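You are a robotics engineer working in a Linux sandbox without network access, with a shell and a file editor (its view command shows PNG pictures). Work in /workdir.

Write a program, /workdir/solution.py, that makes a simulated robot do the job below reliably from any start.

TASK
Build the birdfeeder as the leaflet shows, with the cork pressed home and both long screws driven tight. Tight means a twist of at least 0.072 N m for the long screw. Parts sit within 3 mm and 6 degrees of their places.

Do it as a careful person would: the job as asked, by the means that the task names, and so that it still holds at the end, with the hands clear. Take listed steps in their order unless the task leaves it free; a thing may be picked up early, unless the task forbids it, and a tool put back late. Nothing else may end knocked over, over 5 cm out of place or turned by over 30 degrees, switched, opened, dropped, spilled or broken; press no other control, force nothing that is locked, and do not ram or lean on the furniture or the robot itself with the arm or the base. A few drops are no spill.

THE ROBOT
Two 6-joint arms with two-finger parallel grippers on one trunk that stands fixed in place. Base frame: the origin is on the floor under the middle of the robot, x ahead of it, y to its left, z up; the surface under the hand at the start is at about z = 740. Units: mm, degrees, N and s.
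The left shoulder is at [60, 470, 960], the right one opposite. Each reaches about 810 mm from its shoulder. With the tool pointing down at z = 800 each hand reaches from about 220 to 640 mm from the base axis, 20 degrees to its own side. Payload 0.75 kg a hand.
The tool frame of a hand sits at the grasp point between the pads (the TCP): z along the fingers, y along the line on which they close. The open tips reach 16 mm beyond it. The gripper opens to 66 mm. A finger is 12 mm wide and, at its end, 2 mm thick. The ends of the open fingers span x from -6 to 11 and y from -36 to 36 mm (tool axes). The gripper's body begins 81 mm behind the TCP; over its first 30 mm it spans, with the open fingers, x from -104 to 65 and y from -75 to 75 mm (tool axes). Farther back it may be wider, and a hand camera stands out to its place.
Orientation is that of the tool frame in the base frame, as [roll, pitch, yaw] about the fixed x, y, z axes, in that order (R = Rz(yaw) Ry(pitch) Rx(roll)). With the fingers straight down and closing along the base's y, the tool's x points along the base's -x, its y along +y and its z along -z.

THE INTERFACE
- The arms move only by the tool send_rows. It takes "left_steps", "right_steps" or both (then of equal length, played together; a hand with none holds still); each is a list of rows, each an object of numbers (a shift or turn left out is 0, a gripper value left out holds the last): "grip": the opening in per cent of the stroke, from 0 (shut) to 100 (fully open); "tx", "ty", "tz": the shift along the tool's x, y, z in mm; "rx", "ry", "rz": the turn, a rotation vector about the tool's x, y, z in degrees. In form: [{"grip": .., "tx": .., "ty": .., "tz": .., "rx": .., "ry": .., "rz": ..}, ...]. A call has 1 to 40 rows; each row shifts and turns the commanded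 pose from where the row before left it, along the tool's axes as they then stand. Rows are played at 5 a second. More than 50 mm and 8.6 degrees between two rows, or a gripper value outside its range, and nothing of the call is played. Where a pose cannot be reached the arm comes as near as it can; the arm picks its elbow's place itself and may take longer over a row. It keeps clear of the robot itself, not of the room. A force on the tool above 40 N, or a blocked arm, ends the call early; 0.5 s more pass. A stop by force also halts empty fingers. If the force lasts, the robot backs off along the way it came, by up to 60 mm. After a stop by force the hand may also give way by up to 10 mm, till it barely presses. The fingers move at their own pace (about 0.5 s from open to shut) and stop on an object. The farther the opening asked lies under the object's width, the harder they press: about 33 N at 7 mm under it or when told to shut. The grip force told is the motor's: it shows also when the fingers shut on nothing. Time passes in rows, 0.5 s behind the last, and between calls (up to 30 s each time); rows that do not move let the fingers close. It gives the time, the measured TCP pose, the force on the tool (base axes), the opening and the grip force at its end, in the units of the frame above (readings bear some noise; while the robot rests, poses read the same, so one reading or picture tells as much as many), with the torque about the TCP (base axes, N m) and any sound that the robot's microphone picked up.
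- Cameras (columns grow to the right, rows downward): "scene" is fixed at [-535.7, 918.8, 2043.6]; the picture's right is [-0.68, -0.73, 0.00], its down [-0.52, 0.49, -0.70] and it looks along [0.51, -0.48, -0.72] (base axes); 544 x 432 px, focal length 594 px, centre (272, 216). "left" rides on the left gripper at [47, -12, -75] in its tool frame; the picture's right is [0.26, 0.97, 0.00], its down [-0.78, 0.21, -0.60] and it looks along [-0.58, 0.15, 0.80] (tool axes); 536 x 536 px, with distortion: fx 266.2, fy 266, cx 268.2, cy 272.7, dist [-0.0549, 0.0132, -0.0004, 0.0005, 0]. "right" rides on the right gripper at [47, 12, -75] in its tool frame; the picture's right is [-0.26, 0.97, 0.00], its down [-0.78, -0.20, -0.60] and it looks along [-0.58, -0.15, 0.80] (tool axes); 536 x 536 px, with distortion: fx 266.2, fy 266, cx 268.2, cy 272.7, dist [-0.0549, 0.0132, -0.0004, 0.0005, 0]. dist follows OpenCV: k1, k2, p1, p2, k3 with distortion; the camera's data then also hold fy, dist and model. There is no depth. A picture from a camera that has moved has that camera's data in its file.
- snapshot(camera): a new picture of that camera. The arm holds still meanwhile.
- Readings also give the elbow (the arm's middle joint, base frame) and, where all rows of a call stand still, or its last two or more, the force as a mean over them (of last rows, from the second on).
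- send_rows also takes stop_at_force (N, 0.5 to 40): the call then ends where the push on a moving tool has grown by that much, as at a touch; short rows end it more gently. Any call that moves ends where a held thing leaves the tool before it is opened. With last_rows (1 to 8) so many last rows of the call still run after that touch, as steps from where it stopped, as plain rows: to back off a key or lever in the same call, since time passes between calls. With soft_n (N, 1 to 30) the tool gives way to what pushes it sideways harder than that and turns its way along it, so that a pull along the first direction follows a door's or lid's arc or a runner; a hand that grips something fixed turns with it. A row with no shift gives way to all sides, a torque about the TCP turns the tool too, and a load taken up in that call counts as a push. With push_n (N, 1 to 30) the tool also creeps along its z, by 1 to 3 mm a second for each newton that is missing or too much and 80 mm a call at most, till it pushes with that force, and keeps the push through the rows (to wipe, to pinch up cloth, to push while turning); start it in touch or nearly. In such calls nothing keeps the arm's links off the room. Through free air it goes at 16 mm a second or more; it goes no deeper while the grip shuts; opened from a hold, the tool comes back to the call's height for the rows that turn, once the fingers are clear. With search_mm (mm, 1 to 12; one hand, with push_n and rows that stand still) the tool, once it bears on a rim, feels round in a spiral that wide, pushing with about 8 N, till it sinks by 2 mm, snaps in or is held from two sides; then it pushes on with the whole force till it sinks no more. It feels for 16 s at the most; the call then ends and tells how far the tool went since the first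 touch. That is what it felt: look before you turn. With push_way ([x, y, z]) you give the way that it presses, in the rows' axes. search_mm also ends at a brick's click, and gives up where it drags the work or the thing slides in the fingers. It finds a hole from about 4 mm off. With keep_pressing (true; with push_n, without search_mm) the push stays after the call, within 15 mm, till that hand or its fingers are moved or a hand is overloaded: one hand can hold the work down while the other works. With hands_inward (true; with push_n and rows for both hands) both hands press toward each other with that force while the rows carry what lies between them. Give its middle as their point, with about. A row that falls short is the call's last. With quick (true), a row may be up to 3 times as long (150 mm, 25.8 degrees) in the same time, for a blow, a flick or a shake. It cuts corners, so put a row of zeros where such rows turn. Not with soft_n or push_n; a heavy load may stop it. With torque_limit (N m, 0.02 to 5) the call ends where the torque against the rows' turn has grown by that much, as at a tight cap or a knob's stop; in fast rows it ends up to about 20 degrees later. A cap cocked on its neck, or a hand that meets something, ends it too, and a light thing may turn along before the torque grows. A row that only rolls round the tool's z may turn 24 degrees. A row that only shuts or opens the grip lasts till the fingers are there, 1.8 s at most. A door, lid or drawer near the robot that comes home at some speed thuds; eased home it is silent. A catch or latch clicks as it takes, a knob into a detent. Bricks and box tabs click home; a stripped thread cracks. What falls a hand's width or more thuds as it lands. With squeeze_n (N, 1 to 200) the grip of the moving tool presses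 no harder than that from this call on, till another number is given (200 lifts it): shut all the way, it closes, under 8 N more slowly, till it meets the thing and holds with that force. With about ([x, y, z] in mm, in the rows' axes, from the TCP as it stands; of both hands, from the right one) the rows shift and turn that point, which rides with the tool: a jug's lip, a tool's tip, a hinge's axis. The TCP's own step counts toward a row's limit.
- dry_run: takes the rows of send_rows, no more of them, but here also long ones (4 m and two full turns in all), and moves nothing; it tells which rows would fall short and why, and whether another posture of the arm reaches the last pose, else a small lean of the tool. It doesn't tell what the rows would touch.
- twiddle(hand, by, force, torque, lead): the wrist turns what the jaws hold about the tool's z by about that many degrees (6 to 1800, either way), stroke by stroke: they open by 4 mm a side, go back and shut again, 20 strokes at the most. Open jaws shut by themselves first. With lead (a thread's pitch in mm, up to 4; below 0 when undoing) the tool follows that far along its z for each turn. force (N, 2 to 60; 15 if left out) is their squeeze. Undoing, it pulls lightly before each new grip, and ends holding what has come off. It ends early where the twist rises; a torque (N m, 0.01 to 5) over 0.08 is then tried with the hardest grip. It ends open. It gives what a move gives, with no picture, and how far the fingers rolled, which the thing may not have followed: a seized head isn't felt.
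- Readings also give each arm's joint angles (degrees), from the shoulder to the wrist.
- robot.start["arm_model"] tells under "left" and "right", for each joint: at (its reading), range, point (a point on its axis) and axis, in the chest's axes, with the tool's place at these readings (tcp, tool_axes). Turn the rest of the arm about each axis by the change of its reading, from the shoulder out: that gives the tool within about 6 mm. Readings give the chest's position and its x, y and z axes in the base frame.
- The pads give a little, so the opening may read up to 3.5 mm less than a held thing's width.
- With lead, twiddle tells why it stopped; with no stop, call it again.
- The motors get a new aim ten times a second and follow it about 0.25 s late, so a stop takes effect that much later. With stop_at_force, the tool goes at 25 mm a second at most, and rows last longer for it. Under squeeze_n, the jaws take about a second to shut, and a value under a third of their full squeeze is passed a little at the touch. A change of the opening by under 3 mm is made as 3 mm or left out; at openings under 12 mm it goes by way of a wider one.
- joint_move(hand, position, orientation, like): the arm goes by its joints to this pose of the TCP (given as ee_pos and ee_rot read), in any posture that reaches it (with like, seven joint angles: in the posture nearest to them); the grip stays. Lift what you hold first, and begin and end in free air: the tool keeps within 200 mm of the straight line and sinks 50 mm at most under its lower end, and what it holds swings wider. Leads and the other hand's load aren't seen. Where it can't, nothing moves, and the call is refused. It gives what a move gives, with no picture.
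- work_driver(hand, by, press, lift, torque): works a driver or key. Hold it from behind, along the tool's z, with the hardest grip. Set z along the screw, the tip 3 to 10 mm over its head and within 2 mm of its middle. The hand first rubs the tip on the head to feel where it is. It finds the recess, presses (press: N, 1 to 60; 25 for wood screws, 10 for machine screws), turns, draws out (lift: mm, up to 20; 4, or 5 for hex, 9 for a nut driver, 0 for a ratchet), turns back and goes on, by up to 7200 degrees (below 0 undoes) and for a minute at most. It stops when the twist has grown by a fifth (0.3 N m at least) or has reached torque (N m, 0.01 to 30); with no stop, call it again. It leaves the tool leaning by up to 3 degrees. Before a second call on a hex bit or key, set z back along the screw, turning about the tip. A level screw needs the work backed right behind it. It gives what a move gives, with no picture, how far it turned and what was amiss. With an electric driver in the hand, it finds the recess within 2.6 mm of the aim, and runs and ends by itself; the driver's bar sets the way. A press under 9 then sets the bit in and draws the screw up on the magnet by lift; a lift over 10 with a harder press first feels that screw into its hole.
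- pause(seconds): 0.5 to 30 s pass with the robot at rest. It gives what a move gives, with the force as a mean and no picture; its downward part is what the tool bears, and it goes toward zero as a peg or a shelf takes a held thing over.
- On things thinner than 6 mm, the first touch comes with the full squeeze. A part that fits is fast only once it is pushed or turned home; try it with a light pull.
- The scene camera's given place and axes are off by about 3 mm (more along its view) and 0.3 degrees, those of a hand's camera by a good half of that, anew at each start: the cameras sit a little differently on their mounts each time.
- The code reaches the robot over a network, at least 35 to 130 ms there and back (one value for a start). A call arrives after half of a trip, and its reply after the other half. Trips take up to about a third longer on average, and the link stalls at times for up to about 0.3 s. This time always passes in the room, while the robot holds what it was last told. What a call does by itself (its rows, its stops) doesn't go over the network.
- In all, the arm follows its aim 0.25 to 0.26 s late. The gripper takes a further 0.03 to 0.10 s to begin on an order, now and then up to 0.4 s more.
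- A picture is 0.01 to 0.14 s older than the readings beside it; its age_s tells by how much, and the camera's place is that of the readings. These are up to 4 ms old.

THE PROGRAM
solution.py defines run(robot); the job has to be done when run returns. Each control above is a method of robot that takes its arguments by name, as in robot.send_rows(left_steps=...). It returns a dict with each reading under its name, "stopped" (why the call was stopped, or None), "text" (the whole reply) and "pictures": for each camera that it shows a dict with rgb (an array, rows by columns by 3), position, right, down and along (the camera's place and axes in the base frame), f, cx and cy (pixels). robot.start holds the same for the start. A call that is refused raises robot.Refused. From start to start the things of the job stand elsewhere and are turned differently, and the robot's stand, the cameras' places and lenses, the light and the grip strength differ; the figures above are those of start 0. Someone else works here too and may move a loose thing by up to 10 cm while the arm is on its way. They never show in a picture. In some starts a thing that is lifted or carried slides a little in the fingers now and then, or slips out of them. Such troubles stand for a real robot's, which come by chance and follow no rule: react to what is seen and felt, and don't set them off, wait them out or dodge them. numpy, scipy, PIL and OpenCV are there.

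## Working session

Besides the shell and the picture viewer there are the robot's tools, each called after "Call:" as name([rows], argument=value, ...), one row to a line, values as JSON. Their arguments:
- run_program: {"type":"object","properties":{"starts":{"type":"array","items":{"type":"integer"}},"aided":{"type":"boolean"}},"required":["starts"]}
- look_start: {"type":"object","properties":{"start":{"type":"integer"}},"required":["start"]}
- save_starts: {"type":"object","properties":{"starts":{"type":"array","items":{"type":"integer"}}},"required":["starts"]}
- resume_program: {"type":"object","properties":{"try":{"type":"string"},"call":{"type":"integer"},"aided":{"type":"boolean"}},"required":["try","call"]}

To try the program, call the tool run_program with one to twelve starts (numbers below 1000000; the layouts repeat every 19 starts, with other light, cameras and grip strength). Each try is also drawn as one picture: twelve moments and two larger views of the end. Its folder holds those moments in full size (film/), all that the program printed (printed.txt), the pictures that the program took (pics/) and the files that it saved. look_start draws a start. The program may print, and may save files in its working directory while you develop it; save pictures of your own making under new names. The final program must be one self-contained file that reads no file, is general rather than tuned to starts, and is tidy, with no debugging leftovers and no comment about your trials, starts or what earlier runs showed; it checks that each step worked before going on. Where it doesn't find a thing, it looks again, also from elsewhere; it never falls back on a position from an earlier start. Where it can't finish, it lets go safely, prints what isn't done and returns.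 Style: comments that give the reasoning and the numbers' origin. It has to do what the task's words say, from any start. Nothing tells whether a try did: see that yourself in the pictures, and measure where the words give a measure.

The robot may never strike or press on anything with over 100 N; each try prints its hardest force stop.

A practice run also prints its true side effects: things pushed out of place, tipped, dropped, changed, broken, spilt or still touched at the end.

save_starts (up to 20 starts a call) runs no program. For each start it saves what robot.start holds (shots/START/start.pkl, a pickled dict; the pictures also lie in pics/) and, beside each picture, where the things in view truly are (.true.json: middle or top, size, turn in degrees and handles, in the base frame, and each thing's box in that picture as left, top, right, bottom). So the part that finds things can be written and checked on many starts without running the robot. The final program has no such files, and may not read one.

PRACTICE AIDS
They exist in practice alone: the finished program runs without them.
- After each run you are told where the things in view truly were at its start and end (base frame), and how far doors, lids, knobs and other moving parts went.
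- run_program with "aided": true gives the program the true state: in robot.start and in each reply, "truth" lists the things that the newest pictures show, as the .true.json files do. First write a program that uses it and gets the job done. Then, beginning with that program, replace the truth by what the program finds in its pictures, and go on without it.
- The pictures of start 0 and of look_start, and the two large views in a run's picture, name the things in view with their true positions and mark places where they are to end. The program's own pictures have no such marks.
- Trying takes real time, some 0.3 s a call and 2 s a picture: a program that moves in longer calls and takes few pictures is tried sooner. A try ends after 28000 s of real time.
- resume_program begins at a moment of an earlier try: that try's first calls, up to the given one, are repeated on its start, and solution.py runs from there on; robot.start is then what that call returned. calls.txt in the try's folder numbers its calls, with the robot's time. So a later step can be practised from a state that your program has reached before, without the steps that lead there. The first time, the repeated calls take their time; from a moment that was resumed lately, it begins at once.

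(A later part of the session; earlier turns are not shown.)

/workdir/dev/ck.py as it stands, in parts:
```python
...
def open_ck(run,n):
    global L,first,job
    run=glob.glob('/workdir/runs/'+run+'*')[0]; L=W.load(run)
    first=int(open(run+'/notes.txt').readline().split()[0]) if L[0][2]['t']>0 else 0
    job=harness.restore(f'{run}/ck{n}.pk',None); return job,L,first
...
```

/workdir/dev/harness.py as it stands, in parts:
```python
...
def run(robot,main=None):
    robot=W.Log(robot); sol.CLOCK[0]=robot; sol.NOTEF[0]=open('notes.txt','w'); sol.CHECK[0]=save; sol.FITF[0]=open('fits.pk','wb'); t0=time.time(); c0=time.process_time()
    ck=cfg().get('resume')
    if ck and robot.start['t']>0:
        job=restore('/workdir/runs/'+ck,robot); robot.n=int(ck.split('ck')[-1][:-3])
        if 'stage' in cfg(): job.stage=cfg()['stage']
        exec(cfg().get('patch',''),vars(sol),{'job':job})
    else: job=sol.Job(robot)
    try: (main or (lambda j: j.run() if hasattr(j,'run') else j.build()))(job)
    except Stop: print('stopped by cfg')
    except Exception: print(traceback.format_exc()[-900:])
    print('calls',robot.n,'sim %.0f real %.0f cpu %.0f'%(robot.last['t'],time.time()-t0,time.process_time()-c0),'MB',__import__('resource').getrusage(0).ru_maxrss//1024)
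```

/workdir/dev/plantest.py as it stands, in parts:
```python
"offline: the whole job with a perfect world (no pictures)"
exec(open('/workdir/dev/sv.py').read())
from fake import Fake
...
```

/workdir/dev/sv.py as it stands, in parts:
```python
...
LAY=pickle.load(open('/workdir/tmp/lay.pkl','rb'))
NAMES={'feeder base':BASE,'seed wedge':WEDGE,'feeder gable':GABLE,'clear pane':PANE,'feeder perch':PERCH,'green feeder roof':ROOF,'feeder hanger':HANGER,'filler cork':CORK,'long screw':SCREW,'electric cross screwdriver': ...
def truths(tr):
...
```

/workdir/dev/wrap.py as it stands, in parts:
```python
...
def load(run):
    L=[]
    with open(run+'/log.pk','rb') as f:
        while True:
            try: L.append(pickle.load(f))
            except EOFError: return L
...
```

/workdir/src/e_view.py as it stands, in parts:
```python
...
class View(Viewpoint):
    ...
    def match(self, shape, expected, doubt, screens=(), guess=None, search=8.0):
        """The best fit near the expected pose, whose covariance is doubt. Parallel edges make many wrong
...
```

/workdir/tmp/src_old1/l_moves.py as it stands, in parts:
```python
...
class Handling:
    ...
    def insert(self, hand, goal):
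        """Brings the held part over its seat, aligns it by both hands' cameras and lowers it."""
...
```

```bash
cd /workdir; cat > dev/tr.py <<'E'
"python dev/tr.py RUN first last names [all]: notes merged with the truth (centre in the base's true frame or, with @, the room's)"
import sys, glob, pickle, numpy as np, re
sys.path.insert(0,'/workdir/dev')
import wrap as W
run=glob.glob('/workdir/runs/'+sys.argv[1]+'*')[0]; a,b=int(sys.argv[2]),int(sys.argv[3]); names=sys.argv[4].split(',')
L=W.load(run); N=open(run+'/notes.txt').read().split('\n')
first=int(N[0].split()[0]) if L[0][2]['t']>0 else 0
notes={}
for l in N:
    m=re.match(r'\s*(\d+)\s+(\d+) (.*)',l)
    if m and (len(sys.argv)>5 or not re.match(r'  see(?!.*MOVED)|  settle|watch',m[3])): notes.setdefault(int(m[1]),[]).append(re.sub(r' +',' ',m[3]))
base=None; prev=None
for n in range(max(first,0),min(b+1,len(L)+first)):
    name,k,r=L[n-first]; tr=r.get('truth',[])
    for t in tr:
        if t['name']=='feeder base': base=t
    if n<a: continue
    out=[]
    for nm in names:
        for t in tr:
            if nm.strip('@') in t['name'] and 'yaw' in t and 'driver' not in t['name'].replace(nm.strip('@'),'') :
                c=np.array(t['centre']); yaw=t['yaw']
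                if '@' not in nm:
                    y=np.radians((base['yaw']+180)%180-180 if base['yaw']>0 else base['yaw']); d=c-base['centre']
                    if np.hypot(*d[:2])>200: continue
                    c=[d[0]*np.cos(y)+d[1]*np.sin(y),-d[0]*np.sin(y)+d[1]*np.cos(y),c[2]-740]; yaw=(yaw-base['yaw']+90)%180-90
                out.append('%s(%.0f %.0f %.0f y%.0f t%s)'%(nm[:3],*c,yaw,t.get('tilt')))
    s=' '.join(out); show=s!=prev; prev=s
    if n in notes or show: print(n,name[:4],'; '.join(notes.get(n,[]))[:170],('|| '+s) if show else '')
E
python dev/tr.py 027_start39 400 500 screw,hanger,gable,roof
```

```text
400 send grip screw 3.10 [ 0.54 0.6 -0.63 -0.18 -0.15 0.3 ] || han(2 -1 165 y0 t0) gab(-75 0 66 y0 t0) gab(76 -0 66 y0 t0) roo(1 -0 113 y0 t0)
402 snap  see r screw MOVED 136 > 259 [ 1.37 12.95 -0.06 5.66 -0.7 0.24] 
404 send  || scr(73 -0 235 y-90 t5) han(2 -1 165 y0 t0) gab(-75 0 66 y0 t0) gab(76 -0 66 y0 t0) roo(1 -0 113 y0 t0)
405 send  || scr(71 -1 224 y-90 t5) han(2 -2 165 y0 t0) gab(-75 0 66 y0 t0) gab(76 -0 66 y0 t0) roo(1 -0 113 y0 t0)
408 snap  see rl screw MOVED 268 > 320 [ -0.57 -10.09 2.75 -3.99 0.5 -0.2 ];  off [ 0.9 -9.2 143.3 -3.9 0.4 -0.1] sd [0.22 0.31 0.26 0.22 0.18 2.31] 
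409 send  go 123.40 [ 2.06 1.89 -0.69 0.06 -0.12 0.36] || scr(80 -1 203 y-89 t1) han(2 -2 165 y0 t0) gab(-75 0 66 y0 t0) gab(76 -0 66 y0 t0) roo(1 -0 113 y0 t0)
410 send  go 123.40 [ 1.08 0.37 -0.5 -0.05 -0.19 0.33] || scr(78 -0 203 y-89 t1) han(2 -2 165 y0 t0) gab(-75 0 66 y0 t0) gab(76 -0 66 y0 t0) roo(1 -0 113 y0 t0)
411 snap  || scr(78 -0 204 y-90 t1) han(2 -2 165 y0 t0) gab(-75 0 66 y0 t0) gab(76 -0 66 y0 t0) roo(1 -0 113 y0 t0)
412 snap  off [ -0.1 1.7 122.3 0. 0. 0.2] sd [0.16 0.23 0.21 0.17 0.12 2.31] || scr(77 -0 204 y-90 t1) han(2 -2 165 y0 t0) gab(-75 0 66 y0 t0) gab(76 -0 66 y0 t0) roo(1 -0 113 y0 t0)
413 send  go 123.40 [-0.24 0.29 -0.13 -0.03 0.16 0.15] || scr(78 1 204 y-90 t1) han(2 -2 165 y0 t0) gab(-75 0 66 y0 t0) gab(76 -0 66 y0 t0) roo(1 -0 113 y0 t0)
414 send  go 113.40 [-0.06 0.37 -0.92 0.04 -0. -0.06] || scr(78 1 193 y-90 t1) han(2 -1 165 y0 t0) gab(-75 0 66 y0 t0) gab(76 -0 66 y0 t0) roo(1 -0 113 y0 t0)
415 send  go 103.40 [ 0.17 0.12 -0.02 -0.08 -0.11 -0.1 ] || scr(77 1 184 y-90 t1) han(2 -1 165 y0 t0) gab(-75 0 66 y0 t0) gab(76 -0 66 y0 t0) roo(1 -0 113 y0 t0)
417 snap  off [ -0.5 1.9 102.4 0.1 0. -0. ] sd [0.14 0.22 0.2 0.15 0.11 2.31] || scr(78 1 184 y-90 t1) han(2 -1 165 y0 t0) gab(-75 0 66 y0 t0) gab(76 -0 66 y0 t0) roo(1 -0 113 y0 t0)
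418 send  go 103.40 [ 2.21 0.07 -0.64 0.14 -0.19 0.25] || scr(77 -1 183 y-90 t1) han(2 -1 165 y0 t0) gab(-75 0 66 y0 t0) gab(76 -0 66 y0 t0) roo(1 -0 113 y0 t0)
419 send  go 103.40 [ 0.06 0.07 -0.04 -0.06 -0.17 -0.04] || scr(77 1 184 y-90 t1) han(2 -0 165 y1 t0) gab(-75 0 66 y0 t0) gab(76 -0 66 y0 t0) roo(1 -0 113 y0 t0)
420 send  go 93.40 [-1.26 -4.46 8.55 -1.02 0.3 -0.24] || scr(75 2 182 y-90 t2) han(-1 0 166 y1 t0) gab(-76 0 66 y0 t1) gab(74 -0 66 y0 t1) roo(-2 0 113 y0 t0)
421 send  go 103.40 [-0.26 0.17 0.39 -0.13 0.14 -0.11] || scr(78 2 184 y-90 t1) han(1 -0 165 y1 t0) gab(-75 0 66 y0 t0) gab(76 -0 66 y0 t0) roo(1 -0 113 y0 t0)
422 send  go 93.40 [-0.29 0.29 -0.42 0.06 0.03 -0.1 ] || scr(78 1 173 y-90 t1) han(1 -0 165 y1 t0) gab(-75 0 66 y0 t0) gab(76 -0 66 y0 t0) roo(1 -0 113 y0 t0)
423 send  go 71.99 [ 0.72 -0.04 -0.61 -0.04 0.08 0.15] || scr(78 1 152 y-90 t1) han(1 -0 165 y1 t0) gab(-75 0 66 y0 t0) gab(76 -0 66 y0 t0) roo(1 -0 113 y0 t0)
424 send  go 50.99 [ 1.08 -0.84 -0.42 -0.08 -0.18 0.04] || scr(77 1 131 y-90 t1) han(1 -0 165 y1 t0) gab(-75 0 66 y0 t0) gab(76 1 66 y0 t0) roo(0 0 113 y0 t0)
425 send  go 30.00 [ 0.33 -0.03 0.29 0.13 0.06 0.05] || scr(78 1 111 y-90 t1) han(1 -0 165 y1 t0) gab(-75 0 66 y0 t0) gab(76 1 66 y0 t0) roo(1 -0 113 y0 t0)
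427 send  || scr(75 -0 80 y88 t0) han(1 -0 165 y1 t0) gab(-75 0 66 y0 t0) gab(76 1 66 y0 t0) roo(0 0 113 y0 t0)
431 snap  see rl roof MOVED 502 > 1595 [ 0.52 -0.94 -0.2 -0.04 0.09 0.69];  see rl hanger MOVED 376 > 756 [-1. 0.95 -0.04 0.03 0.04 0.93]; seated? screw [0.03 0.05 1.99] [-0.03 0. 
433 snap  see r screw block MOVED 197 > 242 [-1.33 0.22 -0.52 -0.09 -0.09 0.62] 
437 send grip screw 2.80 [-0.35 1.31 0.75 -0.29 -0.27 0.26] 
439 snap  see r screw MOVED 184 > 248 [ 1.68 14.23 0.16 5.42 -0.93 0.32] 
441 send  || scr(-79 -2 224 y89 t7) scr(75 -0 80 y88 t0) han(1 -0 165 y1 t0) gab(-75 0 66 y0 t0) gab(76 1 66 y0 t0) roo(0 0 113 y0 t0)
442 send  || scr(-78 -2 223 y89 t7) scr(75 -0 80 y88 t0) han(1 -0 165 y1 t0) gab(-75 0 66 y0 t0) gab(76 1 66 y0 t0) roo(0 0 113 y0 t0)
443 send  || scr(-78 -2 224 y89 t7) scr(75 -0 80 y88 t0) han(1 -0 165 y1 t0) gab(-75 0 66 y0 t0) gab(76 1 66 y0 t0) roo(0 0 113 y0 t0)
445 snap  see rl screw MOVED 253 > 328 [ -1.34 -14.79 1.95 -7.35 0.77 -0.16];  off [ 0.7 -13.3 142.8 -7.3 0.7 0.1] sd [0.21 0.48 0.32 0.36 0.14 2.27] 
446 send  go 123.40 [ 1.06 -0.57 0.82 -0.18 0.03 0.02] || scr(-72 -1 205 y89 t1) scr(75 -0 80 y88 t0) han(1 -0 165 y1 t0) gab(-75 0 66 y0 t0) gab(76 1 66 y0 t0) roo(0 0 113 y0 t0)
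448 snap  off [ 0.2 1.5 123.4 -0.1 0.1 0. ] sd [0.16 0.36 0.27 0.27 0.11 2.26] 
449 send  go 123.40 [0.94 0.56 0.25 0.03 0.07 0.05] || scr(-71 -1 204 y89 t1) scr(75 -0 80 y88 t0) han(1 -0 165 y1 t0) gab(-75 0 66 y0 t0) gab(76 1 66 y0 t0) roo(0 0 113 y0 t0)
450 send  go 113.40 [-0.2 -3.35 8.38 -0.96 0.08 0.16] || scr(-73 0 203 y89 t1) scr(75 -0 80 y88 t0) han(0 0 165 y1 t0) gab(-75 0 66 y0 t0) gab(75 1 66 y0 t0) roo(0 1 113 y0 t0)
451 send  go 123.40 [-0.37 -0.5 -1.18 -0.06 0.07 0.05] || scr(-71 1 203 y88 t2) scr(75 -0 80 y88 t0) han(0 0 165 y1 t0) gab(-75 0 66 y0 t0) gab(76 1 66 y0 t0) roo(0 1 113 y0 t0)
452 send  go 113.40 [ 0.07 -2.64 8.51 -0.96 0.17 -0.09] || scr(-72 0 203 y88 t1) scr(75 -0 80 y88 t0) han(0 0 165 y1 t0) gab(-75 0 66 y0 t0) gab(76 1 66 y0 t0) roo(0 1 113 y0 t0)
453 send  go 123.40 [ 1.14 0.48 2.5 -0.17 -0.07 0.07] || scr(-70 -1 207 y88 t2) scr(75 -0 80 y88 t0) han(0 0 165 y1 t0) gab(-75 0 66 y0 t0) gab(76 1 66 y0 t0) roo(0 1 113 y0 t0)
454 send  go 123.40 [ 0.2 -2.03 -0.01 -0.38 -0.05 -0.02] || scr(-72 0 204 y88 t2) scr(75 -0 80 y88 t0) han(0 0 165 y1 t0) gab(-75 0 66 y0 t0) gab(76 1 66 y0 t0) roo(0 1 113 y0 t0)
455 send  go 123.40 [-0.82 -1.43 -1.48 -0.38 0.03 -0.47] || scr(-72 1 203 y88 t2) scr(75 -0 80 y88 t0) han(0 0 165 y1 t0) gab(-75 0 66 y0 t0) gab(76 1 66 y0 t0) roo(0 1 113 y0 t0)
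456 send  go 113.40 [-0.56 -2.09 8.4 -1.05 0.25 -0.15] || scr(-71 1 203 y88 t2) scr(75 -0 80 y88 t0) han(0 0 165 y1 t0) gab(-75 0 66 y0 t0) gab(76 1 66 y0 t0) roo(0 1 113 y0 t0)
457 send  go 123.40 [ 2.78 -1.55 1.58 -0.28 -0.14 0.23] || scr(-71 -2 206 y88 t2) scr(75 -0 80 y88 t0) han(0 0 165 y1 t0) gab(-75 0 66 y0 t0) gab(76 1 66 y0 t0) roo(0 1 113 y0 t0)
458 send  go 123.40 [ 0.12 -0.09 -0.09 -0.07 -0. -0.19] || scr(-70 0 205 y88 t2) scr(75 -0 80 y88 t0) han(0 0 165 y1 t0) gab(-75 0 66 y0 t0) gab(76 1 66 y0 t0) roo(0 1 113 y0 t0)
460 snap  off [ -0.2 2.2 122.6 0.1 0.2 -0.2] sd [0.14 0.31 0.25 0.22 0.1 2.26] || scr(-70 0 204 y88 t2) scr(75 -0 80 y88 t0) han(0 0 165 y1 t0) gab(-75 0 66 y0 t0) gab(76 1 66 y0 t0) roo(0 1 113 y0 t0)
461 send  go 123.40 [ 1.68 -1.11 -1.56 -0.08 -0.17 -0.08] || scr(-71 -1 203 y88 t2) scr(75 -0 80 y88 t0) han(0 0 165 y1 t0) gab(-75 0 66 y0 t0) gab(76 1 66 y0 t0) roo(0 1 113 y0 t0)
462 send  go 113.40 [ 0.09 -4.21 8.24 -1.06 0.17 -0.32] || scr(-73 0 203 y88 t2) scr(75 -0 80 y88 t0) han(0 0 165 y1 t0) gab(-75 0 66 y0 t0) gab(75 1 66 y0 t0) roo(0 1 113 y0 t0)
463 send  go 123.40 [ 0.05 0.22 -1.71 -0.28 -0.23 -0.11] || scr(-70 1 203 y88 t2) scr(75 -0 80 y88 t0) han(0 0 165 y1 t0) gab(-75 0 66 y0 t0) gab(76 1 66 y0 t0) roo(0 1 113 y0 t0)
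464 send  go 113.40 [-0.78 -2.03 8.31 -1.03 0.31 -0.03] || scr(-71 1 203 y88 t2) scr(75 -0 80 y88 t0) han(-1 0 165 y1 t0) gab(-75 0 66 y0 t0) gab(75 1 66 y0 t1) roo(-1 1 113 y0 t0)
465 send  go 123.40 [ 0.17 -0.64 2.14 -0.15 0.15 0.06] || scr(-70 0 206 y88 t3) scr(75 -0 80 y88 t0) han(0 0 165 y1 t0) gab(-75 0 66 y0 t0) gab(75 1 66 y0 t0) roo(0 1 113 y0 t0)
466 send  go 113.40 [-0.56 -6.61 8.21 -1.44 0.27 -0.07] || scr(-73 1 203 y88 t4) scr(75 -0 80 y88 t0) han(0 0 165 y1 t0) gab(-75 0 66 y0 t0) gab(76 1 66 y0 t0) roo(0 1 113 y0 t0)
467 send  go 123.40 [ 0.9 -1.83 2.01 -0.47 -0.06 -0.14] || scr(-69 0 207 y88 t5) scr(75 -0 80 y88 t0) han(2 -0 165 y1 t0) gab(-75 0 66 y0 t0) gab(76 1 66 y0 t0) roo(0 1 113 y0 t0)
468 send  go 123.40 [ 1.38 -0.82 -1.91 -0.36 -0.07 0.08] || scr(-68 0 203 y88 t5) scr(75 -0 80 y88 t0) han(2 -0 165 y1 t0) gab(-75 0 66 y0 t0) gab(76 1 66 y0 t0) roo(0 1 113 y0 t0)
470 snap  see rl hanger MOVED 309 > 411 [ 1.14 0.3 0.24 -0. 0.05 -0.08];  see rl screw MOVED 164 > 251 [ 0.6 9.04 0.15 4.14 -0.25 -0.19];  off [ 1.2 9.6 120.7 4. -0.1 -0.1] sd [0. 
471 send  go 123.40 [ 2.36 -0.23 -0.38 -0.21 -0.22 -0.3 ] || scr(-71 -1 204 y88 t1) scr(75 -0 80 y88 t0) han(2 -0 165 y1 t0) gab(-75 0 66 y0 t0) gab(76 1 66 y0 t0) roo(0 1 113 y0 t0)
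472 send  go 123.40 [ 1.94 -0.78 -0.49 -0.28 -0.07 -0.03] || scr(-72 0 204 y88 t1) scr(75 -0 80 y88 t0) han(2 -0 165 y1 t0) gab(-75 0 66 y0 t0) gab(76 1 66 y0 t0) roo(0 1 113 y0 t0)
473 send  go 123.40 [ 1.42 0.05 -1.08 -0.07 -0.02 -0.01] || scr(-71 0 204 y88 t1) scr(75 -0 80 y88 t0) han(2 -0 165 y1 t0) gab(-75 0 66 y0 t0) gab(76 1 66 y0 t0) roo(0 1 113 y0 t0)
474 send  go 113.40 [ 1.33 -4.84 7.99 -1.28 0.03 -0.18] || scr(-72 0 203 y88 t2) scr(75 -0 80 y88 t0) han(2 -0 165 y1 t0) gab(-75 0 66 y0 t0) gab(76 1 66 y0 t0) roo(0 1 113 y0 t0)
475 send  go 123.40 [ 0.53 0.56 -1.99 -0.07 -0.02 -0.1 ] || scr(-68 1 203 y88 t3) scr(75 -0 80 y88 t0) han(2 -0 165 y1 t0) gab(-75 0 66 y0 t0) gab(76 1 66 y0 t0) roo(0 1 113 y0 t0)
476 send  go 123.40 [ 0.78 0.02 0.01 -0.19 -0.15 -0.27] || scr(-69 1 205 y88 t3) scr(75 -0 80 y88 t0) han(2 -0 165 y1 t0) gab(-75 0 66 y0 t0) gab(76 1 66 y0 t0) roo(0 1 113 y0 t0)
477 send  go 123.40 [-1.97 -0.65 -0.87 -0.13 0.36 -0.05] || scr(-69 3 204 y88 t3) scr(75 -0 80 y88 t0) han(2 -0 165 y1 t0) gab(-75 0 66 y0 t0) gab(76 1 66 y0 t0) roo(0 1 113 y0 t0)
478 send  go 113.40 [-2.17 -4.75 7.2 -1.25 0.32 -0.36] || scr(-69 4 203 y88 t5) scr(75 -0 80 y88 t0) han(2 -0 165 y1 t0) gab(-75 0 66 y0 t0) gab(76 1 66 y0 t0) roo(0 1 113 y0 t0)
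479 send  go 123.40 [ 2.81 -2.12 -0.23 -0.29 -0.29 0.26] || scr(-68 0 205 y88 t5) scr(75 -0 80 y88 t0) han(2 -0 165 y1 t0) gab(-75 0 66 y0 t0) gab(76 1 66 y0 t0) roo(0 1 113 y0 t0)
480 send  go 123.40 [ 1.54 -1.39 -0.49 -0.09 -0.16 0.02] || scr(-68 1 205 y88 t5) scr(75 -0 80 y88 t0) han(2 -0 165 y1 t0) gab(-75 0 66 y0 t0) gab(76 1 66 y0 t0) roo(0 1 113 y0 t0)
481 send  go 123.40 [ 1.21 -0.88 -0.58 0.02 -0.1 -0.05] || scr(-67 1 205 y88 t5) scr(75 -0 80 y88 t0) han(2 -0 165 y1 t0) gab(-75 0 66 y0 t0) gab(76 1 66 y0 t0) roo(0 1 113 y0 t0)
482 send  go 113.40 [ 0.6 -5.14 7.29 -0.98 0. -0.2 ] || scr(-69 1 203 y88 t6) scr(75 -0 80 y88 t0) han(2 -0 165 y1 t0) gab(-75 0 66 y0 t0) gab(76 1 66 y0 t0) roo(0 1 113 y0 t0)
483 send  go 123.40 [ 1.64 -0.88 5.72 -0.76 0.2 -0.14] || scr(-67 0 211 y88 t4) scr(75 -0 80 y88 t0) han(2 -0 165 y1 t0) gab(-75 0 66 y0 t0) gab(76 1 66 y0 t0) roo(0 1 113 y0 t0)
484 send  go 123.40 [-0.35 0.65 1.01 -0.37 0.01 -0.3 ] || scr(-66 2 206 y87 t4) scr(75 -0 80 y88 t0) han(2 -0 165 y1 t0) gab(-75 0 66 y0 t0) gab(76 1 66 y0 t0) roo(0 1 113 y0 t0)
485 snap  || scr(-67 3 206 y87 t4) scr(75 -0 80 y88 t0) han(2 -0 165 y1 t0) gab(-75 0 66 y0 t0) gab(76 1 66 y0 t0) roo(0 1 113 y0 t0)
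486 snap  see rl screw MOVED 69 > 256 [-3.09 9.33 0.9 4.04 1.32 1.09];  off [ -4.6 11.7 124. 3.8 1.5 0.7] sd [0.21 0.49 0.4 0.38 0.16 3.01] 
487 send  go 123.40 [ 0.28 0.76 -0.63 -0.19 0.24 0.02] || scr(-71 0 204 y87 t0) scr(75 -0 80 y88 t0) han(2 -0 165 y1 t0) gab(-75 0 66 y0 t0) gab(76 1 66 y0 t0) roo(0 1 113 y0 t0)
488 send  go 113.40 [-0.47 -1.07 5.35 -0.78 0.33 -0.23] || scr(-72 0 200 y86 t1) scr(75 -0 80 y88 t0) han(2 -0 165 y1 t0) gab(-75 0 66 y0 t0) gab(76 1 66 y0 t0) roo(0 1 113 y0 t0)
489 send  go 123.40 [-0.4 -0.06 -1.93 0.08 -0. 0.02] || scr(-72 0 203 y86 t1) scr(75 -0 80 y88 t0) han(2 -0 165 y1 t0) gab(-75 0 66 y0 t0) gab(76 1 66 y0 t0) roo(0 1 113 y0 t0)
490 send  go 113.40 [-1.29 -3.15 5.14 -0.59 0.23 0.02] || scr(-73 0 200 y86 t1) scr(75 -0 80 y88 t0) han(2 -0 165 y1 t0) gab(-75 0 66 y0 t0) gab(76 1 66 y0 t0) roo(0 1 113 y0 t0)
491 send  go 123.40 [ 2.96 -0.83 2.02 -0.12 0.1 -0.05] || scr(-71 -4 207 y86 t2) scr(75 -0 80 y88 t0) han(2 -0 165 y1 t0) gab(-75 0 66 y0 t0) gab(76 1 66 y0 t0) roo(0 1 113 y0 t0)
492 send  go 123.40 [ 1.58 -0.18 0.02 -0.01 0.15 -0.02] || scr(-71 -3 205 y86 t2) scr(75 -0 80 y88 t0) han(2 -0 165 y1 t0) gab(-75 0 66 y0 t0) gab(76 1 66 y0 t0) roo(0 1 113 y0 t0)
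493 send  go 113.40 [-0.17 -5.61 7.97 -1.2 0.33 -0.26]; TROUBLE the screw the screw does not go in || scr(-73 -2 203 y86 t2) scr(75 -0 80 y88 t0) han(2 -0 165 y1 t0) gab(-75 0 66 y0 t0) gab(76 1 66 y0 t0) roo(0 1 113 y0 t0)
494 send ===== the screw; plan screw right cost 4.17 grasp [ 31.3 -31.3 86. ] goal [337.5 108.2 755.9] 151.01 52 || scr(-73 -2 233 y86 t2) scr(75 -0 80 y88 t0) han(2 -0 165 y1 t0) gab(-75 0 66 y0 t0) gab(76 1 66 y0 t0) roo(0 1 113 y0 t0)
495 send  || scr(-71 -6 222 y56 t3) scr(75 -0 80 y88 t0) han(2 -0 165 y1 t0) gab(-75 0 66 y0 t0) gab(76 1 66 y0 t0) roo(0 1 113 y0 t0)
497 snap  see rl screw MOVED 0 > 354 [ 4.28 5.4 3.36 2.2 -2.15 -0.61];  off [ 6.1 8.2 143.1 2.5 -2.1 -0.6] sd [0.25 0.35 0.47 0.26 0.19 3.28] 
498 send  go 123.40 [ 2.64 -0.43 -0.64 0.04 0.06 -0.15] || scr(-74 -2 201 y56 t1) scr(75 -0 80 y88 t0) han(2 -0 165 y1 t0) gab(-75 0 66 y0 t0) gab(76 1 66 y0 t0) roo(0 1 113 y0 t0)
499 send  go 123.40 [-0.1 -1.56 1.72 -0.34 0.17 -0.12] || scr(-74 0 203 y56 t0) scr(75 -0 80 y88 t0) han(2 -0 165 y1 t0) gab(-75 0 66 y0 t0) gab(76 1 66 y0 t0) roo(0 1 113 y0 t0)
500 send  go 123.40 [-0.34 -0.02 1.34 -0.26 0.09 -0.34] || scr(-73 1 203 y56 t1) scr(75 -0 80 y88 t0) han(2 -0 165 y1 t0) gab(-75 0 66 y0 t0) gab(76 1 66 y0 t0) roo(0 1 113 y0 t0)
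```

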